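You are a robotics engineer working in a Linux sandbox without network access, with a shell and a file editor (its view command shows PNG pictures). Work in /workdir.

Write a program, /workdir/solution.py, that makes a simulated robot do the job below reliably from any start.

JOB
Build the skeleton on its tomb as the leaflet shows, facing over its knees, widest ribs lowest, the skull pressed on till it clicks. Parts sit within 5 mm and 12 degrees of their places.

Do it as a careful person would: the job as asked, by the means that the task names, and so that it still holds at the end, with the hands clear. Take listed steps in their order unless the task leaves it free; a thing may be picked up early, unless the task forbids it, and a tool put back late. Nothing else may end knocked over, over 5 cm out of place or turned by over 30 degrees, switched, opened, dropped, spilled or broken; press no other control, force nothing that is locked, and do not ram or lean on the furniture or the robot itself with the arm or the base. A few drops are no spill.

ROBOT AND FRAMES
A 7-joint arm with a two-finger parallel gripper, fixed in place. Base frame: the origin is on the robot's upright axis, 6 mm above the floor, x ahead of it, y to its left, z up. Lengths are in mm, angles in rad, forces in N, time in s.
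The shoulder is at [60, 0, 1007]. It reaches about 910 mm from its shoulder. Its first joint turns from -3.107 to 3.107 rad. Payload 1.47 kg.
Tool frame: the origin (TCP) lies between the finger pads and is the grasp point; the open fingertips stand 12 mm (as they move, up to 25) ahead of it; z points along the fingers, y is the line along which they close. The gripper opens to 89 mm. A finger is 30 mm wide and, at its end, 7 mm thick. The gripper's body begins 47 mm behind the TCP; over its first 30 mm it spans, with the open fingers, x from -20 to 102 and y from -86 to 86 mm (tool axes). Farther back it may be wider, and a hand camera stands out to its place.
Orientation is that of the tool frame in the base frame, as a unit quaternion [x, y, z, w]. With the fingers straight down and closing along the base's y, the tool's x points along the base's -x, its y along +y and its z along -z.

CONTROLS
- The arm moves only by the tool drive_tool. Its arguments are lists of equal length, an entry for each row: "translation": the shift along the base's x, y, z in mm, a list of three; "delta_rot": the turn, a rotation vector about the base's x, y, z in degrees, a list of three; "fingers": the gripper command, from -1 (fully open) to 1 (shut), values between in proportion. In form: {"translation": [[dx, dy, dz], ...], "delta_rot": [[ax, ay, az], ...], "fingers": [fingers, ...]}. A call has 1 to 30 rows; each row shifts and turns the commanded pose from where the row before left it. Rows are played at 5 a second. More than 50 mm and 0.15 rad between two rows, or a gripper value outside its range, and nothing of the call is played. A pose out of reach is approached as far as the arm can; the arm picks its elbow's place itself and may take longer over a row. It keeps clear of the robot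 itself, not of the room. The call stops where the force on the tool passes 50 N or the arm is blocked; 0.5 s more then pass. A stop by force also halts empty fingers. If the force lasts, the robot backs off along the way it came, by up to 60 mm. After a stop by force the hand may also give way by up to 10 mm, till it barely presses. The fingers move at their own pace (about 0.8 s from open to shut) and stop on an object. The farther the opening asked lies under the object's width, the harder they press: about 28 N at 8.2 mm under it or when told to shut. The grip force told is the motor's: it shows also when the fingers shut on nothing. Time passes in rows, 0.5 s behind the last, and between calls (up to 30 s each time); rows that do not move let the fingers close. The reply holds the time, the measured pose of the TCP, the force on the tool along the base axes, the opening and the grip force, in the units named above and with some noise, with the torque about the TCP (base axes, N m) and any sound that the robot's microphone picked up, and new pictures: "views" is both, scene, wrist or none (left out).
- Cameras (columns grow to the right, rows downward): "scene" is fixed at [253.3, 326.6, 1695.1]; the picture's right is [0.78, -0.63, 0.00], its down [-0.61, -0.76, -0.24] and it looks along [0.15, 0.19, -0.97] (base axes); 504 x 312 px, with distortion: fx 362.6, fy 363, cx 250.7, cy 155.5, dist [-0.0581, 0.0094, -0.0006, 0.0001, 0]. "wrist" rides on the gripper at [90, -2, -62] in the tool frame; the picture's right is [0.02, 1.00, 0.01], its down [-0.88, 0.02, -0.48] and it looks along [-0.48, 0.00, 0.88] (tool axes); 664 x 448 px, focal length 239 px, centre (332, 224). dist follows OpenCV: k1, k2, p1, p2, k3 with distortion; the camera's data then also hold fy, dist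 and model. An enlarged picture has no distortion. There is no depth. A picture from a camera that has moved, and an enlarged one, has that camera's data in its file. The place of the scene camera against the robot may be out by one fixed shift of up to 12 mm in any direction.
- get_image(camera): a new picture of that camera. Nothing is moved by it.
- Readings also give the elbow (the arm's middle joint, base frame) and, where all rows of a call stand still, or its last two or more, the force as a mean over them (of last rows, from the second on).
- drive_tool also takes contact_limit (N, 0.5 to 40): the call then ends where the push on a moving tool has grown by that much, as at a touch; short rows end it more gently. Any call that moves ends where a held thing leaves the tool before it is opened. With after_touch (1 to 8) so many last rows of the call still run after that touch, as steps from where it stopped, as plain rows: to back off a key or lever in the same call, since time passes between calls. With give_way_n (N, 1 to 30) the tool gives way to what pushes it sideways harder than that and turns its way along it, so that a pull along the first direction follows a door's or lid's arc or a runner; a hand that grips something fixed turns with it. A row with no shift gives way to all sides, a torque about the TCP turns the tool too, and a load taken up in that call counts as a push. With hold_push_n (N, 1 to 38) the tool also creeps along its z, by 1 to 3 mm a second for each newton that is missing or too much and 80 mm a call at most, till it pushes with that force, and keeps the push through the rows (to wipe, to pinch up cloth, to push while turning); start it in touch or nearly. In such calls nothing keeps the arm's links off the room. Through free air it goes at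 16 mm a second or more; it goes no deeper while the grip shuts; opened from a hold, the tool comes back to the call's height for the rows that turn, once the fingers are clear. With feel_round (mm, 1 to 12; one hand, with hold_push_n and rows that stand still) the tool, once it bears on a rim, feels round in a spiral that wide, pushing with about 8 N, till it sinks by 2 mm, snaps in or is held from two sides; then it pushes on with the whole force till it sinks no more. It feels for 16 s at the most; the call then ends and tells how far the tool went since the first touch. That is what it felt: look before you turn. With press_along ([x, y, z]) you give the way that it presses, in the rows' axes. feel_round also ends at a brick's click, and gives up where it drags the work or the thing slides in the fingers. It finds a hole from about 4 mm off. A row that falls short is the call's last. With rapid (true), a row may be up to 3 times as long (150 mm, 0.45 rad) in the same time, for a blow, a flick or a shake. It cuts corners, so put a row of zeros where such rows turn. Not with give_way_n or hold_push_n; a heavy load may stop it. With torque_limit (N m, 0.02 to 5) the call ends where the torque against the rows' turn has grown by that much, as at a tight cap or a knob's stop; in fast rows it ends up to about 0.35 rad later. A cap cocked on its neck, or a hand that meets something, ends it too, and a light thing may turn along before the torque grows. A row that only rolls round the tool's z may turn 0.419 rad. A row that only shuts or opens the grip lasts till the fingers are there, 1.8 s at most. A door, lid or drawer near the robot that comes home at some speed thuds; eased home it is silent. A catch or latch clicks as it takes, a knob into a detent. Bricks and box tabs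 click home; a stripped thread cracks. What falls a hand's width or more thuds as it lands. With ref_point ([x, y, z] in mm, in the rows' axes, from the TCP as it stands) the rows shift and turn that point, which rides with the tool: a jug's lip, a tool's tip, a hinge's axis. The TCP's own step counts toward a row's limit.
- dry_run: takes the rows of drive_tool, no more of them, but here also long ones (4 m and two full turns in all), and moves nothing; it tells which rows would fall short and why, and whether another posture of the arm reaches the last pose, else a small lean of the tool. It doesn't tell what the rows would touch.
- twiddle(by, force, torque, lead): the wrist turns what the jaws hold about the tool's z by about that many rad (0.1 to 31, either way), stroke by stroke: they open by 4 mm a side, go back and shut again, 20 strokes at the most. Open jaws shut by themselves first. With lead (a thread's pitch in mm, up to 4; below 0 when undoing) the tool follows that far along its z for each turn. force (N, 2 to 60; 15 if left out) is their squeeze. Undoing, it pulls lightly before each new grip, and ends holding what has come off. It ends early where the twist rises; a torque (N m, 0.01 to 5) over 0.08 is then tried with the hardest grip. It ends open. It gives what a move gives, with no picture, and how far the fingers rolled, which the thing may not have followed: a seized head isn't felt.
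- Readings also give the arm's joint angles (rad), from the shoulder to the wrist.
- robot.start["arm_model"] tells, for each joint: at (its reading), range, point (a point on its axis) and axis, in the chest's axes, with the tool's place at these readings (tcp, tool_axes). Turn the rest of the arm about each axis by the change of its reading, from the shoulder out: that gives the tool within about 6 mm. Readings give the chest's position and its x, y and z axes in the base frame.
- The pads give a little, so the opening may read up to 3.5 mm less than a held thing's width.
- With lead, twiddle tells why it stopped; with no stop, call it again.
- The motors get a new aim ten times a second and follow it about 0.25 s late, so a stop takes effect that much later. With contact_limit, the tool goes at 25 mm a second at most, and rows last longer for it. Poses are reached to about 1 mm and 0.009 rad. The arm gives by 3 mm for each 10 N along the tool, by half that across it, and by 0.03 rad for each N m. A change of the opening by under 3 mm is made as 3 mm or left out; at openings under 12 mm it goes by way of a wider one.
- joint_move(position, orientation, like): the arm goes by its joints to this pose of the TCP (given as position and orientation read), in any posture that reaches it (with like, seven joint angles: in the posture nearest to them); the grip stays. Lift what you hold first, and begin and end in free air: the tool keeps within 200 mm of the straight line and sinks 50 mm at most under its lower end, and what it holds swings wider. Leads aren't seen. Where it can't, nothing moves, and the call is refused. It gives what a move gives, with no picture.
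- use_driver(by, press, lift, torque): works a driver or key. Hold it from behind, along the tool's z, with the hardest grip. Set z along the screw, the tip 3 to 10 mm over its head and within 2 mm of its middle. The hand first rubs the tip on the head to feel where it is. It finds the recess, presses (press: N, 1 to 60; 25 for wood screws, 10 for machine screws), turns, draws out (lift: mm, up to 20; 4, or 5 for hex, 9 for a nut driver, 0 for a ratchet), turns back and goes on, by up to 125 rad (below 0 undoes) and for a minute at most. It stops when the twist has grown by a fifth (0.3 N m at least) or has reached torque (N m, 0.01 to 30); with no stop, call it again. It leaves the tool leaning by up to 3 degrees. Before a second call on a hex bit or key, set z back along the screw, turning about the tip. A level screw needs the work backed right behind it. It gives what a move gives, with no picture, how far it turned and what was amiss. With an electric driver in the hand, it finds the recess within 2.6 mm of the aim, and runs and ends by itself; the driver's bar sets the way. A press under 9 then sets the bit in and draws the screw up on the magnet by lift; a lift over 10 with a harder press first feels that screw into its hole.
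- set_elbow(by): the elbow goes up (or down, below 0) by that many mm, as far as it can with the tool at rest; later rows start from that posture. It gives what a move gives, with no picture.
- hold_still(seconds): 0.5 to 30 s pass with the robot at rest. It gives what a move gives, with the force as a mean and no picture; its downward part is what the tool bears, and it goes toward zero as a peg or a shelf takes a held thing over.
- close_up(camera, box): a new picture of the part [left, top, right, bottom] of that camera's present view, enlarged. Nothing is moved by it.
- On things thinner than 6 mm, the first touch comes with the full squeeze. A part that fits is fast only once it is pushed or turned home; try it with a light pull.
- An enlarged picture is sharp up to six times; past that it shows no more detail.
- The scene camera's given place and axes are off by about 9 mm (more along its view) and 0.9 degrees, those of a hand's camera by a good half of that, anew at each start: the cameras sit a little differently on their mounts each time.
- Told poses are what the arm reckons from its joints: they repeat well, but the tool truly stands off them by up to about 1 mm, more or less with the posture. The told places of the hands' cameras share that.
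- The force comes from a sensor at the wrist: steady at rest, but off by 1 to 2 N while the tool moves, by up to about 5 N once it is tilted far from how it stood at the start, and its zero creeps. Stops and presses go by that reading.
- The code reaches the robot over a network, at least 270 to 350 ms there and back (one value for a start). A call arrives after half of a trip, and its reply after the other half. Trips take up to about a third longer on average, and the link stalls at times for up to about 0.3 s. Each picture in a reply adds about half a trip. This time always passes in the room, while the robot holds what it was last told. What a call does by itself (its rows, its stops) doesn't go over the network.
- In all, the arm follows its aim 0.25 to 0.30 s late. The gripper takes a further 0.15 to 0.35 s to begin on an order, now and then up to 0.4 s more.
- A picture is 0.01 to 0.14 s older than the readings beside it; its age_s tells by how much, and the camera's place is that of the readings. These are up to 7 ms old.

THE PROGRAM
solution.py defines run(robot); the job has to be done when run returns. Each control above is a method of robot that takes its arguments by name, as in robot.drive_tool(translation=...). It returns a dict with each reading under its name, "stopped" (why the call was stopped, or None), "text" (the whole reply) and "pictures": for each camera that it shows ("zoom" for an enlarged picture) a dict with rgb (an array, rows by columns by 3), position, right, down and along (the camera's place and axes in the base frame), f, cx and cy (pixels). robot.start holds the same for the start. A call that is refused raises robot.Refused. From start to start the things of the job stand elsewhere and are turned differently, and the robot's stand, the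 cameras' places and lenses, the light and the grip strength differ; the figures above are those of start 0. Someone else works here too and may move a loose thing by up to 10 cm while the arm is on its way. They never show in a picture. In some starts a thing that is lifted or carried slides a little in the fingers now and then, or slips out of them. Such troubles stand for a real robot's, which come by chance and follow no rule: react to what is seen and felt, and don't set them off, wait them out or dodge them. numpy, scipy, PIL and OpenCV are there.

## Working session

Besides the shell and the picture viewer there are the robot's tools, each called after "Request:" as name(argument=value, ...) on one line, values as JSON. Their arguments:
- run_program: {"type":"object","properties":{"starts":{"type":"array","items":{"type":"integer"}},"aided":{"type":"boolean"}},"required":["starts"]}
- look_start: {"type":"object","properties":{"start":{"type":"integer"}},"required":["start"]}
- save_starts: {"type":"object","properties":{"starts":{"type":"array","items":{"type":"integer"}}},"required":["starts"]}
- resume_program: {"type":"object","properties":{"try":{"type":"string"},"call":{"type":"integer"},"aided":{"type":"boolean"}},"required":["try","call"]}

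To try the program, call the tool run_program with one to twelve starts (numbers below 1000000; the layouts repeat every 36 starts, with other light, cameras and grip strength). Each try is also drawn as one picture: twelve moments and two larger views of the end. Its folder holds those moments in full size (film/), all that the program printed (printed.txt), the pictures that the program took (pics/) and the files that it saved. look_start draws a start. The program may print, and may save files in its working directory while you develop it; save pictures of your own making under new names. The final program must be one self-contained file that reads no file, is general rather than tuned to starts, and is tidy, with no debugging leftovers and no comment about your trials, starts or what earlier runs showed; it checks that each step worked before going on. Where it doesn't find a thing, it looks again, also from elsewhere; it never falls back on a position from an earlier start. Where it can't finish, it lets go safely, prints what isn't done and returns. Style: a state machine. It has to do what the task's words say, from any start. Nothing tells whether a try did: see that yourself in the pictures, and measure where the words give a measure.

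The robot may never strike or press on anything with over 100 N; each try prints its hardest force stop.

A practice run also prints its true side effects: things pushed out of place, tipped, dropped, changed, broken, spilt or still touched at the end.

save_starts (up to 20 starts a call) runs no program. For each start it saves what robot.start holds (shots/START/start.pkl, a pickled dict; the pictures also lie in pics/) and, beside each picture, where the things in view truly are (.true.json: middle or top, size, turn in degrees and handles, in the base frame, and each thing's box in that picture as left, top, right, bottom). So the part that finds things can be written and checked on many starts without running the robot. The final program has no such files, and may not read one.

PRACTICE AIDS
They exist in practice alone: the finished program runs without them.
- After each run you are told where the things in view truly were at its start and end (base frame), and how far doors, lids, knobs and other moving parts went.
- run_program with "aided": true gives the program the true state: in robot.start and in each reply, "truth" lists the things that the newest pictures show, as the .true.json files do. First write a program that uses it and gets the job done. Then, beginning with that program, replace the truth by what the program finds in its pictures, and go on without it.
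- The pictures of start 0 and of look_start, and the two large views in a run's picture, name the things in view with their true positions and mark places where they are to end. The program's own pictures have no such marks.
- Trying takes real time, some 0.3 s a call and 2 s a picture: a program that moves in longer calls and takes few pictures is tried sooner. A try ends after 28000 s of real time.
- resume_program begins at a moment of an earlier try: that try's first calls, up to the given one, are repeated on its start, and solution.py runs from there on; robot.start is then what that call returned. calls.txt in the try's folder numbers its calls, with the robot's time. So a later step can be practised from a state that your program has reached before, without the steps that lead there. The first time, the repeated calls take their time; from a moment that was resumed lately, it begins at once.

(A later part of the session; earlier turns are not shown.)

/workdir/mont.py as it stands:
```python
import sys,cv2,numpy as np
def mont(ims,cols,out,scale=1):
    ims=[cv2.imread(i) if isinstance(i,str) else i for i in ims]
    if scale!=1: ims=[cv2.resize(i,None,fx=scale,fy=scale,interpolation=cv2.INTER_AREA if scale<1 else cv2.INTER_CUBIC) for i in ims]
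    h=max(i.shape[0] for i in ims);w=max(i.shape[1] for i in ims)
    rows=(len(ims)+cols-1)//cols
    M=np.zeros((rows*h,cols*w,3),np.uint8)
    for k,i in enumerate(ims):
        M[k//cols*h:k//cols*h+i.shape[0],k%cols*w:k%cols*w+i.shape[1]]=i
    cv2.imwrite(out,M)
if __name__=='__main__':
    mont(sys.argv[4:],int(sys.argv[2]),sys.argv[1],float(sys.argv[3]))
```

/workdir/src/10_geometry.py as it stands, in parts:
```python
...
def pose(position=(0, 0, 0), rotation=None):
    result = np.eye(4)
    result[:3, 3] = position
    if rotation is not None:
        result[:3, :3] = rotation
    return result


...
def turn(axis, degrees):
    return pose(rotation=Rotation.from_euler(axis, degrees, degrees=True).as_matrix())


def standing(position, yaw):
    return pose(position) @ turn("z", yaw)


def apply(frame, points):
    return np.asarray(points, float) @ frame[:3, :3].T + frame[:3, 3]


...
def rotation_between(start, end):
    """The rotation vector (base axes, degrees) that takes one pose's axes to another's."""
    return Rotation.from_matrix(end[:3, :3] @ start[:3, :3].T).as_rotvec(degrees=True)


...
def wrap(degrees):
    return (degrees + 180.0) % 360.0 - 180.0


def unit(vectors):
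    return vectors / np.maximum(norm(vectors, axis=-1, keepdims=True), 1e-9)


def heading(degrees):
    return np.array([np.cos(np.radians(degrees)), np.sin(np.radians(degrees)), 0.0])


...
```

```bash
cd /workdir && cat dev/mfit.py dev/base0.py dev/kin.py dev/cal0.py
```

```text
from lib import *
def lines_of(body,view):
    loops=view.silhouettes(body.shape,body.frame)+[body.point(r.points) for r in body.shape.rims]
    return [view.project(l)[0] for l in loops]
def signed(lines,pts,line):
    out=np.zeros(len(pts))
    for k in np.unique(line):
        m=line==k;L=lines[k];a=L[:-1];d=np.diff(L,axis=0);ok=norm(d,axis=1)>.3
        if not ok.any(): continue
        a=a[ok];d=d[ok]
        w=pts[m][:,None]-a;t=np.clip((w*d).sum(2)/((d*d).sum(1)+1e-12),0,1);e=w-t[...,None]*d;j=(e*e).sum(2).argmin(1)
        n=unit(d[j])[:,::-1]*(-1,1);out[m]=(w[np.arange(len(j)),j]*n).sum(1)
    return out
def model_fit(build,P,groups,fixed=(),windows=(2,1.2,.7,.5,.4),sig=1.5,tag=''):
    "groups: dict(pose,scale,views,spread(7),front)"
    keys=[k for k in P if k not in fixed];P0=dict(P);P=dict(P)
    import copy
    for g in groups:
        g['views']=[copy.copy(v) for v in g['views']]
        for v in g['views']: v.off=np.zeros(3)
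    for g in groups: g.setdefault('state',np.zeros(7));g['masks']=[v.cover(g['front']) if g.get('front') else None for v in g['views']]
    def body(shape,g,d=0):
        x=g['state']+d
        return Body(shape,pose(g['pose'][:3,3]+x[:3],Rotation.from_rotvec(x[3:6],degrees=True).as_matrix()@g['pose'][:3,:3]),g['scale']*(1+x[6]))
    for win in windows:
        sh=build(**P);shs=[build(**{**P,k:P[k]+.05}) for k in keys];Js=[];rs=[];ws=[]
        allv=[v for g in groups for v in g['views']];n0=len(keys)+7*len(groups);n=n0+3*len(allv);vi=-1
        for gi,g in enumerate(groups):
            for v,mk in zip(g['views'],g['masks']):
                vi+=1;s=outline(body(sh,g),v,mk)
                if len(s.pixels)<5: continue
                gr=s.depth/v.f;o,t=find_edges(v,s,max(3,int(win/np.median(gr))))
                b=t/(1+(o*gr[:,None]/(win*.5))**2)**2;j=b.argmax(1);o=o[np.arange(len(j)),j];t=t[np.arange(len(j)),j]
                J=np.zeros((len(o),n));f=lambda B:signed(lines_of(B,v),s.pixels,s.line)*gr
                r0=f(body(sh,g))
                for k,s2 in enumerate(shs): J[:,k]=-(f(body(s2,g))-r0)/.05
                for k in range(7):
                    if g['spread'][k]>0: e=.05 if k<6 else .001;J[:,len(keys)+7*gi+k]=-(f(body(sh,g,np.eye(7)[k]*e))-r0)/e
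                J[:,n0+3*vi:n0+3*vi+3]=J[:,len(keys)+7*gi:][:,:3]
                Js.append(J);rs.append(o*gr);ws.append(t*s.weight/(.1+gr)**2)
        J=np.vstack(Js);r=np.concatenate(rs);w0=np.concatenate(ws)
        S=np.r_[[sig]*len(keys),np.concatenate([np.maximum(g['spread'],1e-6) for g in groups]),[.3]*(n-n0)];x0=np.r_[[P[k]-P0[k] for k in keys],np.concatenate([g['state'] for g in groups]),np.concatenate([v.off for v in allv])]
        d=np.zeros(n)
        for it in range(6):
            w=w0/(1+((r-J@d)/(win*(.6-.07*it)))**2)**2
            d=np.linalg.solve((J.T*w)@J+np.diag(1/S**2+np.r_[[20]*len(keys),[0]*(n-len(keys))]),(J.T*w)@r-x0/S**2)
        for k,x in zip(keys,d): P[k]+=x
        for vi,v in enumerate(allv): e=d[n0+3*vi:][:3];v.off=v.off+e;v.camera=pose(-e)@v.camera
        for gi,g in enumerate(groups): g['state']=g['state']+d[len(keys)+7*gi:][:7]
    print(tag,'med',round(np.median(np.abs(r-J@d)[w0>0]),3),', '.join(f'{k}={v:.2f}' for k,v in P.items()))
    sh=build(**P);B=[body(sh,g) for g in groups]
    for g,b in zip(groups,B): print('   ',b.position,round(yaw_of(b.pose),2),round(lean_of(b.pose),2),round(b.scale,4),np.array([agreement(b,[v],[m]) for v,m in zip(g['views'],g['masks'])]))
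    return P,B
def peg(hw,ln,ch,tp):
    return block(np.r_[square(0,0,2,hw)[:4],square(0,0,ch-ln,hw)[:4],square(0,0,-ln,tp)[:4]])
def m_tomb(hx,hy,h,py,pw,ph,ch,tw,sx,sy,sw):
    rims=box_rims(0,0,hx,hy,0,h)+[socket(s*sx,sy,h,sw) for s in(1,-1)]+[Rim(square(0,py,ph,tw),[UP],weight=3)]
    lo,mid,top=square(0,py,h,pw),square(0,py,ph-ch,pw),square(0,py,ph,tw)
    for k in range(4): rims+=[Rim(np.array([lo[k],mid[k]]),[heading(90*k),heading(90*k+90)]),Rim(np.array([mid[k],top[k]]),[unit(heading(90*k)+.4*UP),unit(heading(90*k+90)+.4*UP)])]
    return Shape([block(box_corners((-hx,-hy,0),(hx,hy,h)),traced=False)],rims)
P_tomb=dict(hx=60,hy=40,h=70,py=15,pw=3.6,ph=179,ch=4,tw=1.8,sx=21,sy=-14,sw=3.25)
def m_rib(h,hw,hr,a,b,cy,r,z1,z2,ky,ka,kb):
    S=[drum(0,0,0,h,hr),drum(0,ky,0,h,ka,kb)]
    pts=circle(20)*(a,b)+(0,cy)
    for z in(z1,z2): S+=[rod((*p,z),(*q,z),r) for p,q in zip(pts,np.roll(pts,1,0))]
    return Shape(S,[socket(0,0,h,hw),arc(0,0,h,hr)])
def m_vert(h,hw,r,rt,t):
    return Shape([Solid(((0,0,z),(rt,rt,0)),((0,0,z+s*t),(r,r,0)),((0,0,z+s*t*2),(rt,rt,0))) for z,s in((0,1),(h,-1))]+[drum(0,0,0,h,8)],[socket(0,0,h,hw),arc(0,0,h,rt)])
def m_pelvis(h,hw,hr,lr,wx,wa,wb,mx,mz,ma,mb,lx,bx,bz,ba,bb,bc):
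    S=[Solid(((0,0,0),(lr,lr,0)),((0,0,h),(hr,hr,0)))]
    for s in(1,-1): S+=[Solid(((s*wx,0,h),(wa,wb,0)),((s*mx,0,mz),(ma,mb,4)),((s*lx,0,8),(8,5,2))),ball((s*bx,0,bz),(ba,bb,bc))]
    return Shape(S,[socket(0,0,h,hw),arc(0,0,h,hr,35,145),arc(0,0,h,hr,215,325)])
def m_sh(h,hw,hr,ex,er,ew,r0,r1,v0,v1):
    S=[drum(0,0,0,h,hr)];R=[socket(0,0,h,hw),arc(0,0,h,hr,40,140),arc(0,0,h,hr,220,320)]
    for s in(1,-1): S+=[drum(s*ex,0,0,h,er),rod((s*6,0,h/2),(s*28,0,h/2),(1,r0,v0),(1,r1,v1))];R+=[socket(s*ex,0,h,ew),arc(s*ex,0,h,er,90-90*s-150,90-90*s+150)]
    return Shape(S,R)
def oval(x,y,z,a,b,yaw,pitch,w):
    T=shift(x,y,z)@turn('z',yaw)@turn('x',90+pitch)
    c=circle(24);c=np.r_[c,c[:1]]
    return Rim(apply(T,np.c_[c*(a,b),np.zeros(25)]),[T[:3,2]],dark=True,weight=w)
def m_skull(hw,a,b,c,cy,cz,kx,ky,kz,ka,kb,kc,jy,jz,ja,jb,jc,j0,j1,ny,nr,ex,ey,ez,ea,eb,eyaw,ep,oy,oz,oa,ob,op):
    S=[ball((0,cy,cz),(a,b,c)),Solid(((0,jy,jz),(ja,jb,jc)),((0,jy,0),(j0,j1,0))),drum(0,ny,0,14,nr)];R=[oval(0,oy,oz,oa,ob,0,op*5,1),Rim(square(0,0,0,hw)[::-1],[-UP],dark=True,weight=4)]
    for s in(1,-1): S.append(ball((s*kx,ky,kz),(ka,kb,kc)));R.append(oval(s*ex,ey,ez,ea,eb,s*eyaw*5,ep*5,1.5))
    return Shape(S,R)
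P_skull=dict(hw=3.75,a=20.2,b=21.7,c=18.5,cy=0,cz=27.6,kx=13.2,ky=-13,kz=17,ka=5,kb=5,kc=5,jy=-9,jz=7,ja=12.3,jb=11.5,jc=6.5,j0=10,j1=9,ny=0,nr=12,ex=9,ey=-19,ez=27.5,ea=5.2,eb=6.1,eyaw=5.4,ep=0,oy=-19,oz=17.5,oa=2,ob=2.6,op=3)
def m_leg(hw,ln,ch,tp,hz,hr,tr,ky,kz,kx,kr,sx,sm,s2,sr,az,ar,fy,fz,fx,fr,f0,f1):
    S=[peg(hw,ln,ch,tp),ball((0,0,hz),hr),rod((0,0,hz),(0,ky+2,kz),tr),ball((0,ky,az),ar),Solid(((0,ky-2,f0),(f1,2.5,2.5)),((fx,fy,fz),fr),((-fx,fy,fz),fr)),rod((kx,ky,kz),(-kx,ky,kz),kr)]
    S.append(Solid(*[((s*x,ky,z),sr) for s in(1,-1) for x,z in((sx,kz),(sm,-25),(s2,az))]))
    return Shape(S)
P_leg=dict(hw=3.1,ln=14,ch=2,tp=2.3,hz=7.3,hr=8.1,tr=6,ky=-51,kz=7.3,kx=2.6,kr=5.7,sx=2.5,sm=3,s2=1.5,sr=2.9,az=-57,ar=4.6,fy=-74.5,fz=-61.5,fx=4.5,fr=2.2,f0=-59,f1=3)
def m_arm(hw,ln,ch,tp,hz,hr,ur,ex,ez,ey,er,fa,fb,wx,wz,wa,wb,px,pz,pa,pb,pc,fl,tl,fr,f0,df,dt):
    S=[peg(hw,ln,ch,tp),ball((0,0,hz),hr),rod((0,0,hz),(ex,0,ez),ur),rod((ex,ey,ez),(ex,-ey,ez),er),rod((ex,0,ez+1),(wx,0,wz),(fa,fb,3),(wa,wb,3)),ball((px,0,pz),(pa,pb,pc))]
    for a,l in((-dt,tl),(-df,fl),(0,fl),(df,fl),(dt,tl)):
        a=np.radians((a+f0)*5);S.append(rod((px,0,pz),(px+l*np.sin(a),0,pz+l*np.cos(a)),fr,traced=False))
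    return Shape(S)
P_arm=dict(hw=3.1,ln=14,ch=2,tp=2.3,hz=7,hr=7.4,ur=4.9,ex=31,ez=10,ey=1.8,er=5.4,fa=6.3,fb=4.3,wx=38,wz=42,wa=5.2,wb=4.3,px=39,pz=48,pa=7,pb=4.4,pc=6.5,fl=16.5,tl=11,fr=1.6,f0=0,df=3.5,dt=9)

def slide(body,view,rng=40):
    "coarse image-plane search"
    s=outline(body,view);g=cv2.GaussianBlur(view.colours,(0,0),1.5)
    gx,gy=cv2.Sobel(g,-1,1,0)/8,cv2.Sobel(g,-1,0,1)/8;best=(-1,)
    r=int(rng*view.f/s.depth.mean())
    for dx in range(-r,r+1,2):
        for dy in range(-r,r+1,2):
            p=s.pixels+(dx,dy);v=np.minimum(norm(pick(gx,p)*s.normals[:,:1]+pick(gy,p)*s.normals[:,1:],axis=1),20)@s.weight
            if v>best[0]: best=(v,dx,dy)
    return view.camera[:3,:2]@best[1:]*s.depth.mean()/view.f
import numpy as np, pickle, time
from scipy.spatial.transform import Rotation as Rot
def down(yaw,tilt=0.0):
    "tool pointing down, camera side (tool x) toward base heading yaw+180"
    return Rot.from_euler('z',yaw,degrees=True).as_matrix()@Rot.from_euler('y',-tilt,degrees=True).as_matrix()@np.diag([-1.,1,-1])
class Bot:
    def __init__(s,robot):
        s.r=robot; s.g=-1; s.upd(robot.start); s.log=[]
        w=robot.start['pictures']['wrist']
        s.cp=s.R.T@(w['position']-s.p); s.cR=s.R.T@np.array([w['right'],w['down'],w['along']]).T; s.f=w['f']
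    def upd(s,r):
        s.last=r
        if 'position' in r:
            s.p=np.array(r['position']); s.R=Rot.from_quat(r['orientation']).as_matrix()
        return r
    def go(s,p,R=None,g=None,step=45,still=0,**kw):
        R=s.R if R is None else R
        if g is not None: s.g=g
        d=np.array(p,float)-s.p; rv=Rot.from_matrix(R@s.R.T).as_rotvec()
        n=int(max(1,np.ceil(np.linalg.norm(d)/step),np.ceil(np.linalg.norm(rv)/0.14)))
        rows=[(d/n,np.degrees(rv)/n)]*n+[(np.zeros(3),np.zeros(3))]*still
        for i in range(0,len(rows),30):
            c=rows[i:i+30]
            r=s.upd(s.r.drive_tool(translation=[x[0].tolist() for x in c],delta_rot=[x[1].tolist() for x in c],fingers=[s.g]*len(c),**kw))
            if r['stopped']: print('STOP',r['stopped']); break
        return r
    def proj(s,X):
        c=s.cR.T@(s.R.T@(np.array(X)-s.p)-s.cp)
        return np.array([332+s.f*c[0]/c[2],224+s.f*c[1]/c[2]]),c[2]
    def zoom(s,X,size,tag=''):
        uv,z=s.proj(X); h=max(448/6,size*s.f/z)/2; w=h*664/448
        u=np.clip(uv[0],w,664-w);v=np.clip(uv[1],h,448-h)
        r=s.r.close_up(camera='wrist',box=[u-w,v-h,u+w,v+h])
        s.log.append(dict(tag=tag,pic=r['pictures']['zoom'],p=s.p.copy(),R=s.R.copy(),q=s.last.get('joint angles'),truth=r.get('truth')))
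        return r
    def pic(s,tag=''):
        r=s.r.get_image(camera='wrist')
        s.log.append(dict(tag=tag,pic=r['pictures']['wrist'],p=s.p.copy(),R=s.R.copy(),q=s.last.get('joint angles'),truth=r.get('truth')))
        return r
    def save(s): pickle.dump(s.log,open('log.pkl','wb'))
class Kin:
    def __init__(s,start):
        m=start['arm_model']; C=np.array(start['chest axes']).T; o=np.array(start['chest position'])
        s.at=np.array(m['at']); s.lo,s.hi=np.array(m['range']).T
        s.pt=np.array(m['point'])@C.T+o; s.ax=np.array(m['axis'])@C.T; s.ax/=np.linalg.norm(s.ax,axis=1)[:,None]
        s.p0=C@np.array(m['tcp'])+o; s.R0=C@np.array(m['tool_axes']).T
    def fk(s,q):
        R=np.eye(3);t=np.zeros(3);P=[];A=[]
        Rs=Rot.from_rotvec(s.ax*(np.array(q)-s.at)[:,None]).as_matrix()
        for i in range(7):
            P.append(R@s.pt[i]+t);A.append(R@s.ax[i])
            t=t+R@(s.pt[i]-Rs[i]@s.pt[i]);R=R@Rs[i]
        return R@s.p0+t,R@s.R0,np.array(P),np.array(A)
    def ik(s,p,R,q3=0.,q=None):
        if q is None:
            a=np.arctan2(p[1],p[0]-60); yaw=np.arctan2(-R[1,0],-R[0,0])
            q=np.array([a,0.3,0,1.5,0,1.4,(a-yaw)%(2*np.pi)-np.pi])
        q=np.array(q,float);idx=[0,1,3,4,5,6]
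        for it in range(60):
            q[2]+=np.clip(q3-q[2],-.1,.1)
            pp,RR,P,A=s.fk(q)
            e=np.r_[(p-pp)/300,Rot.from_matrix(R@RR.T).as_rotvec()]
            if np.abs(e).max()<1e-5 and abs(q3-q[2])<1e-6: break
            J=np.r_[np.cross(A,pp-P).T/300,A.T][:,idx]
            d=np.linalg.solve(J.T@J+1e-4*np.eye(6),J.T@e); q[idx]+=d*min(1,.4/np.abs(d).max())
        q[6]=(q[6]+np.pi)%(2*np.pi)-np.pi
        return q,np.abs(e).max()
def mk(robot):
    b=Bot(robot);K=Kin(robot.start)
    def jm(p,R):
        p=np.array(p,float);best=None
        for q3 in (0,.4,-.4,.8,-.8,1.2):
            q,e=K.ik(p,R,q3)
            if e<1e-3 and np.all(q>K.lo+.1) and np.all(q<K.hi-.1): best=q;break
        if best is None: print('noik',p,q,e);return False
        try: b.upd(robot.joint_move(position=p.tolist(),orientation=Rot.from_matrix(R).as_quat().tolist(),like=q.tolist()))
        except robot.Refused as ex: print(ex);return False
        b.upd(robot.hold_still(seconds=.5))
        return True
    sc=robot.start['pictures']['scene']
    def szoom(X,size,tag):
        d=np.array(X)-sc['position'];z=d@sc['along'];u=sc['cx']+sc['f']*(d@sc['right'])/z;v=sc['cy']+sc['f']*(d@sc['down'])/z
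        h=max(26,size*sc['f']/z/2);w=h*504/312;u=np.clip(u,w,504-w);v=np.clip(v,h,312-h)
        r=robot.close_up(camera='scene',box=[u-w,v-h,u+w,v+h]);b.log.append(dict(tag=tag,pic=r['pictures']['zoom'],p=b.p.copy(),R=b.R.copy(),opening=b.last.get('opening')))
    return b,K,jm,szoom,sc
import numpy as np,cv2,pickle,sys,itertools,time
from scipy.spatial.transform import Rotation as Rot
from scipy.optimize import least_squares
def calibrate(pics,freef=False):
    sift=cv2.SIFT_create(1500,contrastThreshold=0.02,enable_precise_upscale=True)
    F=[]
    for p in pics:
        k,d=sift.detectAndCompute(cv2.cvtColor(p['rgb'],cv2.COLOR_RGB2GRAY),None)
        uv=np.array([x.pt for x in k])+.5
        F.append((np.c_[(uv-[p['cx'],p['cy']])/p['f'],np.ones(len(uv))],d,np.array([x.size for x in k])/p['f']))
    R=np.array([Rot.from_matrix(np.array([p['right'],p['down'],p['along']]).T).as_matrix() for p in pics]);C=np.array([p['position'] for p in pics])
    I=[];J=[];A=[];B=[];S=[]
    bf=cv2.BFMatcher()
    for i,j in itertools.combinations(range(len(pics)),2):
        if np.linalg.norm(C[i]-C[j])<30: continue
        for m,n in bf.knnMatch(F[i][1],F[j][1],k=2):
            if m.distance<.72*n.distance:
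                I.append(i);J.append(j);A.append(F[i][0][m.queryIdx]);B.append(F[j][0][m.trainIdx]);S.append(np.hypot(F[i][2][m.queryIdx],F[j][2][m.trainIdx]))
    I,J,A,B,S=map(np.array,(I,J,A,B,S))
    def rays(x,k):
        Rr=R@Rot.from_rotvec(x[:3]/1000).as_matrix();Cc=C+R@x[3:6];s=[1+x[6]/1000,1+x[6]/1000,1] if freef else 1
        a=np.einsum('nij,nj->ni',Rr[I[k]],A[k]*s);b=np.einsum('nij,nj->ni',Rr[J[k]],B[k]*s)
        return Cc[I[k]],a/np.linalg.norm(a,axis=1)[:,None],Cc[J[k]],b/np.linalg.norm(b,axis=1)[:,None]
    def res(x,k):
        c,a,d,b=rays(x,k);t=d-c
        na=np.cross(t,a);nb=np.cross(t,b)
        return (na*b).sum(1)/np.sqrt((na*na).sum(1)+(nb*nb).sum(1))*1000
    x=np.zeros(7);k=np.arange(len(I));w=1/(0.4+S*40)
    for th,sc in((40,6),(10,2),(4,.6)):
        kk=k[np.abs(res(x,k))<th]
        o=least_squares(lambda x:np.r_[res(x,kk)*w[kk],x/100],x,loss='cauchy',f_scale=sc);x=o.x
    return x,len(k),len(kk),np.median(np.abs(res(x,kk))),np.sqrt(np.diag(np.linalg.inv(o.jac.T@o.jac)))*.6
if __name__=='__main__':
  np.set_printoptions(precision=2,suppress=True,linewidth=200)
  for r in sys.argv[1:]:
    L=pickle.load(open(r+'/log.pkl','rb'))
    for tags,ff in((['cal'],0),(['cal'],1),(['mid'],0),(['cal','mid'],0)):
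        P=[l['pic'] for l in L if l['tag'] in tags]
        if P: t=time.time();print(r,tags,*calibrate(P,ff),round(time.time()-t,1))
```

View /workdir/start0/pics/000_scene.png

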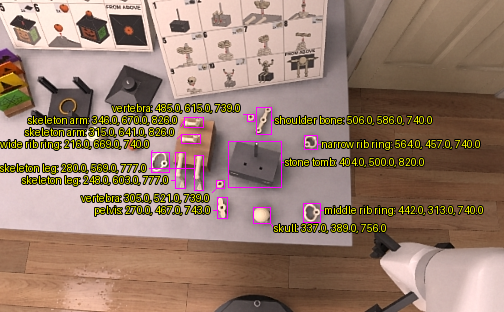

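View /workdir/start0/pics/000_wrist.png

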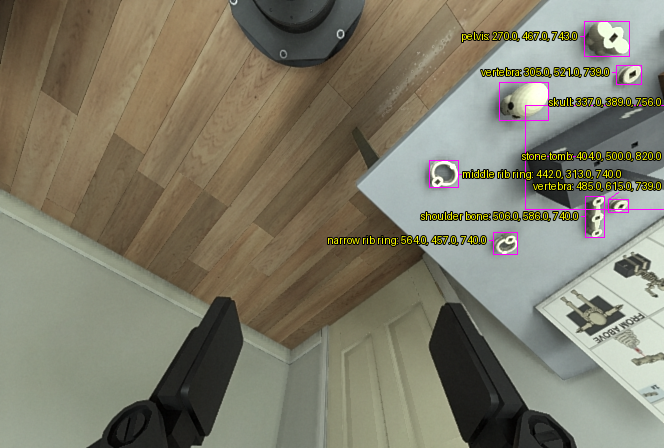

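```bash
cd /workdir && cat dev/m2.py dev/m3.py; cat dev/e6.py; python3 -c "
import json
d=json.load(open('shots/0/pics/000_scene.true.json'))
print({k:v for k,v in d.items() if k!='things'})
for t in d['things']: print(t)
"; ls tmp
```

```text
from mfit import *
V=load_old('007_start4');T={t['name']:t for t in truth(4)};ims=[]
FLAT=[5,5,.01,0,0,5,0];s=1.047
def G(t,off,vs,**k): return [dict(pose=standing([*t['centre'][:2],731.7],t['yaw'])@shift(0,off*s,0),scale=s,views=[V[i] for i in vs],spread=FLAT)]
def run(m,P,g,tag,fixed=(),show=(0,1)):
    for x in g: x['pose']=fit(Body(m(**P),x['pose'],x['scale']),x['views'],x['spread'],3).pose
    P,B=model_fit(m,P,g,fixed,tag=tag)
    for i in show: ims.append(draw(g[0]['views'][i],B[:1],1.3,crop=True))
for n,a,b,off,vs in(('wide',25.7,16.7,14.5,[11,12,13,14]),('middle',20.7,15,13,[15,16,17,18]),('narrow',15.8,13.5,11.4,[19,20,21,22])):
    run(m_rib,dict(h=14,hw=3.75,hr=8.75,a=a,b=b,cy=-b,r=2.9,z1=3,z2=11,ky=-2*b-.5,ka=4.9,kb=3.8),G(T[n+' rib ring'],off,vs),n,show=[2])
run(m_pelvis,dict(h=20,hw=3.75,hr=10.4,lr=9,wx=17,wa=10.7,wb=5.8,mx=16.5,mz=15,ma=11.5,mb=7,lx=14,bx=11,bz=4.5,ba=6.5,bb=10.8,bc=4.5),G(T['pelvis'],0,[6,7,9]),'pel',show=[0,1,2])
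run(m_sh,dict(h=13,hw=3.75,hr=8.75,ex=34,er=8.2,ew=3.25,r0=6,r1=5,v0=7,v1=6),G(T['shoulder bone'],0,[23,24,25]),'sh')
run(m_vert,dict(h=11,hw=3.75,r=10.4,rt=9.6,t=1.7),G(dict(centre=[668,336],yaw=-43),0,[10]),'vert',['h'],show=[0])
mont(ims,3,'/workdir/tmp/m.png')
g=[]
for st in (0,1,2):
    W=load_old(f'010_start{st}');t=[t for t in truth(st) if 'tomb' in t['name']][0]
    x=dict(pose=standing([*t['centre'][:2],t['foot_top_z'][0]],t['yaw']),scale=t['size'][2]/179,views=W[:17],spread=[3,3,3,0,0,3,.02])
    b=fit(Body(m_tomb(**P_tomb),x['pose'],x['scale']),x['views'],x['spread'],4);x['pose']=b.pose;x['scale']=b.scale;g.append(x);print(t)
P,B=model_fit(m_tomb,P_tomb,g,['hx'],windows=(4,3,2,1.5,1,1),tag='tomb')
from mfit import *
V=load_old('009_start5');ims=[]
def m_holder(hx,hy,h): return Shape([block(box_corners((-hx,-hy,0),(hx,hy,h)),traced=False)],box_rims(0,0,hx,hy,0,h))
P_tomb.update(py=14,pw=3.5,ch=3.8,sw=3.2)
tb=fit(Body(m_tomb(**P_tomb),standing([510,379,740],101),1),V[:8],[3,3,3,0,0,3,.02],4);print(tb.position,tb.scale,tb.score)
S=1.0
P,B=model_fit(m_holder,dict(hx=45,hy=62.5,h=70),[dict(pose=standing([306,510,740],-38),scale=S,views=V[:8]+V[16:26],spread=[3,3,3,0,0,3,0])],windows=(3,2,1,.7,.5),tag='holder');H=B[0]
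F=[5,5,5,3,3,3,0]
def side(i,body,grip,op):
    v=V[i];v.opening=op;b=body.at(v.tool@inv(grip)@body.pose);d=slide(b,v,24);v.camera=pose(-d)@v.camera
    b=fit(b,[v],[2,2,2,3,3,3,0],2)
    return dict(pose=b.pose,scale=S,views=[v],spread=[4,4,4,2,2,2,0.0])
def inhand(i,body,grip,op):
    v=V[i];v.opening=op;b=fit(body.at(v.tool@inv(grip)@body.pose),[v],[1,1,1,2,2,2,0],2)
    return dict(pose=b.pose,scale=S,views=[v],spread=[.5,.5,.5,1,1,1,0.0])
for m,P,org,tl,vs,hs,ss,gi,op in((m_leg,P_leg,[(-23.3,-44),(23.3,-44)],turn('x',2.5),range(16,21),28,(29,30,31),27,11),(m_arm,P_arm,[(-27,45),(-27,0)],turn('y',2.5),range(21,26),34,(35,36,37),33,9.7)):
    g=[]
    for o in org:
        b=Body(m(**P),H.pose@shift(*o,70)@tl,S)
        for k in range(2): b=fit(b,[V[i] for i in vs],F,5)
        g.append(dict(pose=b.pose,scale=S,views=[V[i] for i in vs],spread=F))
    g+=[inhand(hs,b,V[gi].tool,op)]+[side(i,b,V[gi].tool,op) for i in ss]
    P,B=model_fit(m,P,g,['ln'],windows=(2,1.5,1.2,1,.7,.5,.5,.4))
    for b in B[:2]: r=inv(H.pose)@b.pose;print(r[:3,3],Rotation.from_matrix(r[:3,:3]).as_rotvec(degrees=True))
    ims+=[draw(g[0]['views'][k],B[:2],1,crop=True) for k in(1,3)]+[draw(g[k]['views'][0],[B[k]],1.5,crop=True) for k in(2,3)]
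b=fit(Body(m_skull(**P_skull),standing([161,437,740],-74),S),V[8:16],[3,3,0,0,0,3,0],3)
g=[dict(pose=b.pose,scale=S,views=V[8:16],spread=[3,3,.5,0,0,3,0])];grip=pose([161.3,437.4,777.7],V[38].tool[:3,:3])
g+=[inhand(38,b,grip,40.5)]+[side(i,b,grip,40.5) for i in (39,40,41,42)]
P,B=model_fit(m_skull,P_skull,g,windows=(2,1.5,1.2,1,.7,.5,.5,.4))
ims+=[draw(g[0]['views'][k],B[:1],1,crop=True) for k in(3,4)]+[draw(g[k]['views'][0],[B[k]],z,crop=True) for k,z in((1,1),(5,2.5))]
mont(ims,4,'/workdir/tmp/m.png',.9)
SURV=[(45,560,180,30),(22,540,180,30),(30,400,100,10),(48,420,60,0),(66,420,270,10),(70,560,180,30),(47,400,180,30),(45,520,290,20)]
def run(robot):
    b,K,jm,szoom,sc=mk(robot)
    X=sc['position']+sc['along']*(sc['position'][2]-740)/-sc['along'][2]-[60,0,0];a0=np.degrees(np.arctan2(X[1],X[0]))
    for az,r,dl,t in SURV:
        az+=(a0+52)/2-46
        a=np.radians(az)
        if jm([60+r*np.cos(a),r*np.sin(a),1030],down(az+dl,-t)):
            b.pic('cal');b.log[-1]['opening']=b.last['opening']
            r=robot.close_up(camera='wrist',box=[152,40,512,283])
            b.log.append(dict(tag='mid',pic=r['pictures']['zoom'],p=b.p.copy(),R=b.R.copy(),truth=r['truth'],opening=b.last['opening']))
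    a=np.radians(a0);jm([60+520*np.cos(a),520*np.sin(a),1030],down(a0+180,-45))
    for g in (-1,-.6,-.2,.2,.6,.9):
        b.go(b.p,g=g,still=5);b.zoom(b.p+b.R@[0,0,8],95 if g<0 else 60,'fing');b.log[-1]['opening']=b.last['opening']
    b.save()
{'time_s': 0.0}
{'name': 'stone tomb', 'centre': [404.0, 500.0, 820.0], 'size': [116.0, 77.0, 172.0], 'yaw': -55.0, 'tilt': 0, 'foot_top_z': [734.0, 906.0], 'box': [228, 141, 281, 187]}
{'name': 'pelvis', 'centre': [270.0, 467.0, 743.0], 'size': [56.0, 21.0, 19.0], 'yaw': -118.0, 'tilt': 0, 'foot_top_z': [734.0, 753.0], 'box': [217, 197, 227, 218]}
{'name': 'vertebra', 'centre': [485.0, 615.0, 739.0], 'size': [20.0, 20.0, 11.0], 'yaw': -90.0, 'tilt': 0, 'foot_top_z': [734.0, 744.0], 'box': [247, 114, 254, 121]}
{'name': 'vertebra', 'centre': [305.0, 521.0, 739.0], 'size': [20.0, 20.0, 11.0], 'yaw': -53.0, 'tilt': 0, 'foot_top_z': [734.0, 744.0], 'box': [216, 180, 224, 188]}
{'name': 'wide rib ring', 'centre': [216.0, 669.0, 740.0], 'size': [55.0, 45.0, 14.0], 'yaw': -150.0, 'tilt': 0, 'foot_top_z': [734.0, 747.0], 'box': [151, 152, 169, 172]}
{'name': 'middle rib ring', 'centre': [442.0, 313.0, 740.0], 'size': [46.0, 42.0, 14.0], 'yaw': -125.0, 'tilt': 0, 'foot_top_z': [734.0, 747.0], 'box': [303, 203, 320, 222]}
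{'name': 'narrow rib ring', 'centre': [564.0, 457.0, 740.0], 'size': [36.0, 39.0, 14.0], 'yaw': 90.0, 'tilt': 0, 'foot_top_z': [734.0, 747.0], 'box': [304, 135, 317, 149]}
{'name': 'shoulder bone', 'centre': [506.0, 586.0, 740.0], 'size': [81.0, 17.0, 13.0], 'yaw': 27.0, 'tilt': 0, 'foot_top_z': [734.0, 746.0], 'box': [256, 107, 271, 134]}
{'name': 'skeleton leg', 'centre': [248.0, 603.0, 777.0], 'size': [16.0, 82.0, 76.0], 'yaw': -46.0, 'tilt': 3, 'foot_top_z': [736.0, 817.0], 'box': [175, 152, 185, 188]}
{'name': 'skeleton arm', 'centre': [315.0, 641.0, 826.0], 'size': [54.0, 15.0, 77.0], 'yaw': -46.0, 'tilt': 3, 'foot_top_z': [786.0, 866.0], 'box': [181, 134, 200, 143]}
{'name': 'skeleton leg', 'centre': [280.0, 569.0, 777.0], 'size': [16.0, 82.0, 76.0], 'yaw': -46.0, 'tilt': 3, 'foot_top_z': [736.0, 817.0], 'box': [194, 155, 203, 190]}
{'name': 'skeleton arm', 'centre': [346.0, 670.0, 826.0], 'size': [54.0, 15.0, 77.0], 'yaw': -46.0, 'tilt': 3, 'foot_top_z': [786.0, 866.0], 'box': [184, 117, 203, 127]}
{'name': 'skull', 'centre': [337.0, 389.0, 756.0], 'size': [39.0, 42.0, 44.0], 'yaw': 44.0, 'tilt': 0, 'foot_top_z': [734.0, 778.0], 'box': [253, 207, 270, 223]}
lay.png
m.png
m2.png
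```

```bash
cd /workdir && cat > src/25_hand.py <<'EOF'
# ---------------------------------------------------------------- the gripper and the arm

def tip_reach(opening):
    """How far the fingertips stand ahead of the TCP; they swing on 55 mm links."""
    return np.sqrt(55.0 ** 2 - (opening / 2 - 9.0) ** 2) - 30.0


def finger_boxes(opening):
    """Boxes (low corner, high corner; tool frame) round the fingers and their links."""
    half, tip = opening / 2, tip_reach(opening)
    boxes = [((-15.5, half, tip - 41), (15.5, half + 7, tip)),
             ((-9, half + 7, tip - 48), (9, half + 14, tip - 8)),
             ((-16, half + 4, tip - 56), (16, half + 22, tip - 39)),
             ((-16, half + 4, tip - 68), (16, half + 33, tip - 50)),
             ((-16, min(half + 6, 14 + half / 3), -95), (16, max(half + 36, 55), tip - 62))]
    boxes += [((a[0], -b[1], a[2]), (b[0], -a[1], b[2])) for a, b in boxes]
    return np.array(boxes, float)


def body_boxes(lens):
    """Boxes round the gripper's body, the wrist, and the camera whose lens is at the given place."""
    x, y, z = lens
    return np.array([((-26, -42, -75), (26, 42, -47)), ((-32, -52, -105), (32, 52, -70)),
                     ((-38, -52, -155), (38, 52, -105)), ((-46, -46, -300), (46, 46, -150)),
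                     ((-58, -17, -122), (-30, 17, -82)),
                     ((x - 18, y - 14, z - 42), (x + 18, y + 14, z - 3)),
                     ((55, min(y, 0) - 7, z - 56), (x, max(y, 0) + 7, z - 22)),
                     ((30, min(y, 0) - 7, -135), (60, max(y, 0) + 7, -98))], float)


def gap_to_boxes(points, boxes):
    """The least distance from points to boxes; below zero if a point lies inside one."""
    if not len(points):
        return np.inf
    middle, half = boxes.mean(1).astype(np.float32), np.ptp(boxes, axis=1).astype(np.float32) / 2
    beyond = np.abs(points.T.astype(np.float32)[:, None] - middle.T[..., None]) - half.T[..., None]
    deepest = beyond.max(0).min()
    return float(deepest if deepest < 0 else np.sqrt((np.maximum(beyond, 0) ** 2).sum(0).min()))


class Kinematics:
    """The arm's joints, from the model that the robot tells at the start."""

    def __init__(self, start):
        model = start["arm_model"]
        chest = pose(start["chest position"], np.array(start["chest axes"]).T)
        self.zero = np.array(model["at"])
        self.low, self.high = np.array(model["range"]).T
        self.points = apply(chest, model["point"])
        self.axes = unit(np.array(model["axis"]) @ chest[:3, :3].T)
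        self.crosses = np.array([np.cross(np.eye(3), axis) for axis in self.axes])
        self.tool = chest @ pose(model["tcp"], Rotation.from_matrix(np.array(model["tool_axes"]).T).as_matrix())
        self.shoulder = self.points[1]

    def bearing(self, point):
        return np.degrees(np.arctan2(point[1] - self.shoulder[1], point[0] - self.shoulder[0]))

    def forward(self, joints):
        """The tool's pose, and a point on each joint's axis and its direction."""
        angles = (joints - self.zero)[:, None, None]
        turns = np.eye(3) + np.sin(angles) * self.crosses + (1 - np.cos(angles)) * (self.crosses @ self.crosses)
        rotation, offset, points, axes = np.eye(3), np.zeros(3), [], []
        for point, axis, joint in zip(self.points, self.axes, turns):
            points.append(rotation @ point + offset)
            axes.append(rotation @ axis)
            rotation = rotation @ joint
            offset = points[-1] - rotation @ point
        return pose(offset, rotation) @ self.tool, np.array(points), np.array(axes)

    def solve(self, tool, swivel=0.0):
        """The joint angles for a pose with the third joint at swivel (rad), or None."""
        bearing = self.bearing(apply(tool, (0, 0, -247)))
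        roll = wrap(bearing - np.degrees(np.arctan2(tool[0, 1], -tool[1, 1])))
        joints = np.array([np.radians(bearing) - 0.6 * swivel, 0.3 + 0.6 * abs(swivel), swivel,
                           1.5, -0.8 * swivel, 1.3, np.radians(roll)])
        free = [0, 1, 3, 4, 5, 6]
        for _ in range(25):
            now, points, axes = self.forward(joints)
            error = np.r_[(tool[:3, 3] - now[:3, 3]) / 300, np.radians(rotation_between(now, tool))]
            if np.abs(error).max() < 1e-3:
                joints[6] = np.radians(wrap(np.degrees(joints[6])))
                return joints if self.leeway(joints) > 0.08 else None
            slopes = np.c_[np.cross(axes, now[:3, 3] - points) / 300, axes][free]
            step = np.linalg.solve(slopes @ slopes.T + 1e-3 * np.eye(6), slopes @ error)
            joints[free] += step * min(1.0, 0.5 / np.abs(step).max())
        return None

    def leeway(self, joints):
        """How far (rad) the joints are from the ends of their ranges."""
        return min((joints - self.low).min(), (self.high - joints).min())


def hand_pose(position, camera_side, tilt=0.0):
    """The tool pointing down, its camera toward a heading and then raised by a tilt."""
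    return standing(position, camera_side) @ turn("y", -tilt) @ turn("x", 180)


EOF
cat > dev/t_kin.py <<'EOF'
from lib import *
st=pickle.load(open('/workdir/shots/0/start.pkl','rb'))
K=Kinematics(st);print(K.points,K.axes,K.low,K.high)
for r in (380,500,600,680):
  for d in (150,180,-150,-170):
    for sw in (0,.8,1.2,1.5,-.8,-1.2,-1.5):
        t=time.time();q=K.solve(hand_pose(K.shoulder*[1,1,0]+r*heading(50)+[0,0,840],50+d),sw)
        if q is not None: print(r,d,sw,q,K.forward(q)[1][3].round(),K.forward(q)[1][5].round(),round(time.time()-t,4))
EOF
cd dev && python3 t_kin.py
```

```text
[[  60.      0.09 1007.  ]
 [  60.      0.09 1007.  ]
 [  53.57 -145.71 1261.1 ]
 [  96.58 -120.12 1276.9 ]
 [ 373.92   95.03 1288.7 ]
 [ 373.92   95.03 1288.7 ]
 [ 429.53  146.71 1191.7 ]] [[ 0.    0.    1.  ]
 [-1.    0.04  0.  ]
 [-0.02 -0.5   0.87]
 [-0.57  0.72  0.4 ]
 [ 0.72  0.67 -0.17]
 [-0.68  0.73 -0.  ]
 [ 0.   -0.   -1.  ]] [-3.05 -2.02 -3.05 -0.05 -3.05 -1.66 -3.05] [3.05 2.06 3.05 3.16 3.05 3.11 3.05]
380 150 0 [ 0.87 -0.08  0.    2.54  0.    0.68 -2.62] [  78.   21. 1303.] [ 255.  233. 1087.] 0.0015
380 150 0.8 [ 0.08 -0.12  0.8   2.54  0.13  0.69 -2.72] [  58.   38. 1302.] [ 250.  238. 1087.] 0.001
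380 150 1.2 [-0.31 -0.22  1.2   2.53  0.32  0.72 -2.86] [  32.   61. 1297.] [ 243.  246. 1087.] 0.0012
380 150 -0.8 [ 1.67 -0.12 -0.8   2.54 -0.14  0.69 -2.52] [  97.    5. 1302.] [ 262.  228. 1087.] 0.0009
380 150 -1.2 [ 2.06 -0.22 -1.2   2.53 -0.32  0.72 -2.38] [ 125.  -17. 1297.] [ 271.  223. 1087.] 0.0012
380 180 1.2 [-0.31 -0.22  1.2   2.53  0.32  0.72  2.9 ] [  32.   61. 1297.] [ 243.  246. 1087.] 0.0012
380 180 -1.2 [ 2.06 -0.22 -1.2   2.53 -0.32  0.72 -2.9 ] [ 125.  -17. 1297.] [ 271.  223. 1087.] 0.0011
380 -150 0 [ 0.87 -0.08  0.    2.54  0.    0.68  2.62] [  78.   21. 1303.] [ 255.  233. 1087.] 0.0009
380 -150 0.8 [ 0.08 -0.12  0.8   2.54  0.14  0.69  2.52] [  58.   38. 1302.] [ 250.  238. 1087.] 0.0009
380 -150 1.2 [-0.31 -0.22  1.2   2.53  0.32  0.72  2.38] [  32.   61. 1297.] [ 243.  246. 1087.] 0.0012
380 -150 -0.8 [ 1.67 -0.12 -0.8   2.54 -0.14  0.69  2.72] [  97.    5. 1302.] [ 262.  228. 1087.] 0.0009
380 -150 -1.2 [ 2.06 -0.22 -1.2   2.53 -0.32  0.72  2.86] [ 125.  -18. 1297.] [ 271.  223. 1087.] 0.0012
380 -170 0 [ 0.87 -0.08  0.    2.54  0.    0.68  2.97] [  78.   21. 1303.] [ 255.  233. 1087.] 0.001
380 -170 0.8 [ 0.08 -0.12  0.8   2.54  0.14  0.69  2.87] [  58.   38. 1302.] [ 250.  238. 1087.] 0.0009
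380 -170 1.2 [-0.31 -0.22  1.2   2.53  0.32  0.72  2.73] [  32.   61. 1297.] [ 243.  246. 1087.] 0.0012
500 150 0 [ 0.87  0.27  0.    2.09  0.    0.78 -2.62] [ 142.   98. 1276.] [ 333.  325. 1087.] 0.0008
500 150 0.8 [ 0.11  0.38  0.8   2.08 -0.37  0.83 -2.36] [ 197.   54. 1266.] [ 349.  314. 1087.] 0.0008
500 150 1.2 [-0.21  0.64  1.2   2.05 -0.73  0.98 -2.11] [ 256.    8. 1231.] [ 367.  309. 1087.] 0.0008
500 150 1.5 [-0.33  1.08  1.5   2.   -1.14  1.31 -1.89] [ 323.  -34. 1143.] [ 384.  307. 1087.] 0.0008
500 150 -0.8 [ 1.63  0.38 -0.8   2.08  0.37  0.83 -2.88] [  89.  144. 1266.] [ 319.  340. 1087.] 0.0008
500 150 -1.5 [ 2.07  1.08 -1.5   2.    1.14  1.31  2.94] [ -19.  253. 1143.] [ 306.  372. 1087.] 0.0007
500 180 0.8 [ 0.11  0.38  0.8   2.08 -0.37  0.83 -2.88] [ 197.   54. 1266.] [ 349.  314. 1087.] 0.0008
500 180 1.2 [-0.21  0.64  1.2   2.05 -0.73  0.98 -2.64] [ 256.    8. 1231.] [ 367.  309. 1087.] 0.0008
500 180 1.5 [-0.33  1.08  1.5   2.   -1.14  1.31 -2.42] [ 323.  -34. 1143.] [ 384.  307. 1087.] 0.0008
500 180 -0.8 [ 1.63  0.38 -0.8   2.08  0.37  0.83  2.88] [  89.  144. 1266.] [ 319.  339. 1087.] 0.0007
500 180 -1.2 [ 1.96  0.64 -1.2   2.05  0.73  0.98  2.64] [  34.  194. 1231.] [ 311.  356. 1087.] 0.0007
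500 180 -1.5 [ 2.07  1.08 -1.5   2.    1.14  1.31  2.42] [ -19.  253. 1143.] [ 306.  372. 1087.] 0.0008
500 -150 0 [0.87 0.27 0.   2.09 0.   0.78 2.62] [ 142.   98. 1276.] [ 333.  325. 1087.] 0.0008
500 -150 0.8 [ 0.11  0.38  0.8   2.08 -0.37  0.83  2.88] [ 197.   54. 1266.] [ 349.  314. 1087.] 0.0008
500 -150 1.5 [-0.33  1.08  1.5   2.   -1.14  1.31 -2.94] [ 323.  -34. 1143.] [ 384.  307. 1087.] 0.0007
500 -150 -0.8 [ 1.63  0.38 -0.8   2.08  0.37  0.83  2.36] [  89.  144. 1266.] [ 319.  339. 1087.] 0.0008
500 -150 -1.2 [ 1.96  0.64 -1.2   2.05  0.73  0.98  2.11] [  34.  194. 1231.] [ 310.  356. 1087.] 0.0008
500 -150 -1.5 [ 2.07  1.08 -1.5   2.    1.14  1.31  1.89] [ -19.  253. 1143.] [ 306.  372. 1087.] 0.0008
500 -170 0 [0.87 0.27 0.   2.09 0.   0.78 2.97] [ 142.   98. 1276.] [ 333.  325. 1087.] 0.0008
500 -170 1.2 [-0.21  0.64  1.2   2.05 -0.73  0.98 -2.81] [ 256.    8. 1231.] [ 367.  309. 1087.] 0.0007
500 -170 1.5 [-0.33  1.08  1.5   2.   -1.14  1.31 -2.59] [ 323.  -34. 1143.] [ 384.  307. 1087.] 0.0008
500 -170 -0.8 [ 1.63  0.38 -0.8   2.08  0.37  0.83  2.71] [  89.  144. 1266.] [ 319.  339. 1087.] 0.0008
500 -170 -1.2 [ 1.96  0.64 -1.2   2.05  0.73  0.98  2.46] [  34.  194. 1231.] [ 310.  356. 1087.] 0.0008
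500 -170 -1.5 [ 2.07  1.08 -1.5   2.    1.14  1.31  2.24] [ -19.  253. 1143.] [ 306.  372. 1087.] 0.0008
600 150 0 [ 0.87  0.57  0.    1.63  0.    0.94 -2.62] [ 190.  155. 1226.] [ 397.  402. 1087.] 0.0008
600 150 0.8 [ 0.25  0.74  0.8   1.61 -0.59  1.05 -2.27] [ 267.   93. 1200.] [ 420.  388. 1087.] 0.0006
600 150 1.2 [ 0.04  1.    1.2   1.57 -0.97  1.26 -2.08] [ 315.   60. 1149.] [ 433.  385. 1087.] 0.0006
600 150 1.5 [-0.02  1.29  1.5   1.54 -1.28  1.51 -1.99] [ 343.   47. 1086.] [ 441.  384. 1087.] 0.0008
600 150 -0.8 [ 1.49  0.74 -0.8   1.61  0.59  1.05 -2.97] [ 115.  220. 1200.] [ 380.  422. 1087.] 0.0006
600 180 0.8 [ 0.25  0.74  0.8   1.61 -0.59  1.05 -2.79] [ 267.   93. 1200.] [ 420.  388. 1087.] 0.0006
600 180 1.2 [ 0.04  1.    1.2   1.57 -0.97  1.26 -2.61] [ 315.   60. 1149.] [ 433.  385. 1087.] 0.0006
600 180 1.5 [-0.02  1.29  1.5   1.54 -1.28  1.51 -2.51] [ 343.   47. 1086.] [ 441.  384. 1087.] 0.0008
600 180 -0.8 [ 1.49  0.74 -0.8   1.61  0.59  1.05  2.79] [ 115.  220. 1200.] [ 380.  422. 1087.] 0.0006
600 180 -1.2 [ 1.7   1.   -1.2   1.57  0.97  1.26  2.61] [  75.  261. 1149.] [ 374.  434. 1087.] 0.0006
600 180 -1.5 [ 1.77  1.29 -1.5   1.54  1.28  1.51  2.51] [  56.  287. 1086.] [ 372.  442. 1087.] 0.0008
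600 -150 0 [0.87 0.57 0.   1.63 0.   0.94 2.62] [ 190.  155. 1226.] [ 397.  402. 1087.] 0.0008
600 -150 0.8 [ 0.25  0.74  0.8   1.61 -0.59  1.05  2.97] [ 267.   93. 1200.] [ 420.  388. 1087.] 0.0006
600 -150 -0.8 [ 1.49  0.74 -0.8   1.61  0.59  1.05  2.27] [ 115.  220. 1200.] [ 380.  422. 1087.] 0.0006
600 -150 -1.2 [ 1.7   1.   -1.2   1.57  0.97  1.26  2.08] [  75.  261. 1149.] [ 374.  434. 1087.] 0.0006
600 -150 -1.5 [ 1.77  1.29 -1.5   1.54  1.28  1.51  1.99] [  56.  287. 1086.] [ 372.  442. 1087.] 0.0008
600 -170 0 [0.87 0.57 0.   1.63 0.   0.94 2.97] [ 190.  155. 1226.] [ 397.  402. 1087.] 0.0008
600 -170 0.8 [ 0.25  0.74  0.8   1.61 -0.59  1.05 -2.97] [ 267.   93. 1200.] [ 420.  388. 1087.] 0.0006
600 -170 1.2 [ 0.04  1.    1.2   1.57 -0.97  1.26 -2.78] [ 315.   60. 1149.] [ 433.  385. 1087.] 0.0006
600 -170 1.5 [-0.02  1.29  1.5   1.54 -1.28  1.51 -2.69] [ 343.   47. 1086.] [ 441.  384. 1087.] 0.0008
600 -170 -0.8 [ 1.49  0.74 -0.8   1.61  0.59  1.05  2.62] [ 115.  220. 1200.] [ 380.  422. 1087.] 0.0006
600 -170 -1.2 [ 1.7   1.   -1.2   1.57  0.97  1.26  2.43] [  75.  261. 1149.] [ 374.  434. 1087.] 0.0006
600 -170 -1.5 [ 1.77  1.29 -1.5   1.54  1.28  1.51  2.34] [  56.  287. 1086.] [ 372.  442. 1087.] 0.0008
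680 150 0 [ 0.87  0.88  0.    1.11  0.    1.16 -2.62] [ 227.  199. 1154.] [ 448.  463. 1087.] 0.0008
680 150 0.8 [ 0.45  1.03  0.8   1.07 -0.7   1.29 -2.32] [ 287.  153. 1126.] [ 467.  451. 1087.] 0.0008
680 150 1.2 [ 0.33  1.22  1.2   1.04 -1.08  1.45 -2.21] [ 310.  138. 1091.] [ 475.  448. 1087.] 0.0008
680 150 1.5 [ 0.3   1.38  1.5   1.03 -1.37  1.61 -2.17] [ 320.  135. 1058.] [ 478.  447. 1087.] 0.0008
680 150 -0.8 [ 1.29  1.03 -0.8   1.07  0.7   1.29 -2.91] [ 171.  250. 1126.] [ 433.  480. 1087.] 0.0008
680 180 0.8 [ 0.45  1.03  0.8   1.07 -0.7   1.29 -2.85] [ 287.  153. 1126.] [ 467.  451. 1087.] 0.0007
680 180 1.2 [ 0.33  1.22  1.2   1.04 -1.08  1.45 -2.74] [ 310.  138. 1091.] [ 475.  448. 1087.] 0.0008
680 180 1.5 [ 0.3   1.38  1.5   1.03 -1.37  1.61 -2.69] [ 320.  135. 1058.] [ 478.  447. 1087.] 0.0008
680 180 -0.8 [ 1.29  1.03 -0.8   1.07  0.7   1.29  2.85] [ 171.  250. 1126.] [ 433.  480. 1087.] 0.0008
680 180 -1.2 [ 1.41  1.22 -1.2   1.04  1.08  1.45  2.74] [ 153.  270. 1091.] [ 429.  487. 1087.] 0.0008
680 180 -1.5 [ 1.45  1.38 -1.5   1.03  1.37  1.61  2.69] [ 148.  280. 1058.] [ 428.  490. 1087.] 0.0008
680 -150 0 [0.87 0.88 0.   1.11 0.   1.16 2.62] [ 227.  199. 1154.] [ 448.  463. 1087.] 0.0007
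680 -150 0.8 [ 0.45  1.03  0.8   1.07 -0.7   1.29  2.91] [ 287.  153. 1126.] [ 467.  451. 1087.] 0.0008
680 -150 -0.8 [ 1.29  1.03 -0.8   1.07  0.7   1.29  2.32] [ 171.  250. 1126.] [ 433.  480. 1087.] 0.0007
680 -150 -1.2 [ 1.41  1.22 -1.2   1.04  1.08  1.45  2.21] [ 153.  270. 1091.] [ 429.  487. 1087.] 0.0008
680 -150 -1.5 [ 1.45  1.38 -1.5   1.03  1.37  1.61  2.17] [ 148.  280. 1058.] [ 428.  490. 1087.] 0.0007
680 -170 0 [0.87 0.88 0.   1.11 0.   1.16 2.97] [ 227.  199. 1154.] [ 448.  463. 1087.] 0.0008
680 -170 1.2 [ 0.33  1.22  1.2   1.04 -1.08  1.45 -2.91] [ 310.  138. 1091.] [ 475.  448. 1087.] 0.0007
680 -170 1.5 [ 0.3   1.38  1.5   1.03 -1.37  1.61 -2.87] [ 320.  135. 1058.] [ 478.  447. 1087.] 0.0008
680 -170 -0.8 [ 1.29  1.03 -0.8   1.07  0.7   1.29  2.67] [ 171.  250. 1126.] [ 433.  480. 1087.] 0.0008
680 -170 -1.2 [ 1.41  1.22 -1.2   1.04  1.08  1.45  2.56] [ 153.  270. 1091.] [ 429.  487. 1087.] 0.0008
680 -170 -1.5 [ 1.45  1.38 -1.5   1.03  1.37  1.61  2.52] [ 148.  280. 1058.] [ 428.  490. 1087.] 0.0008
```

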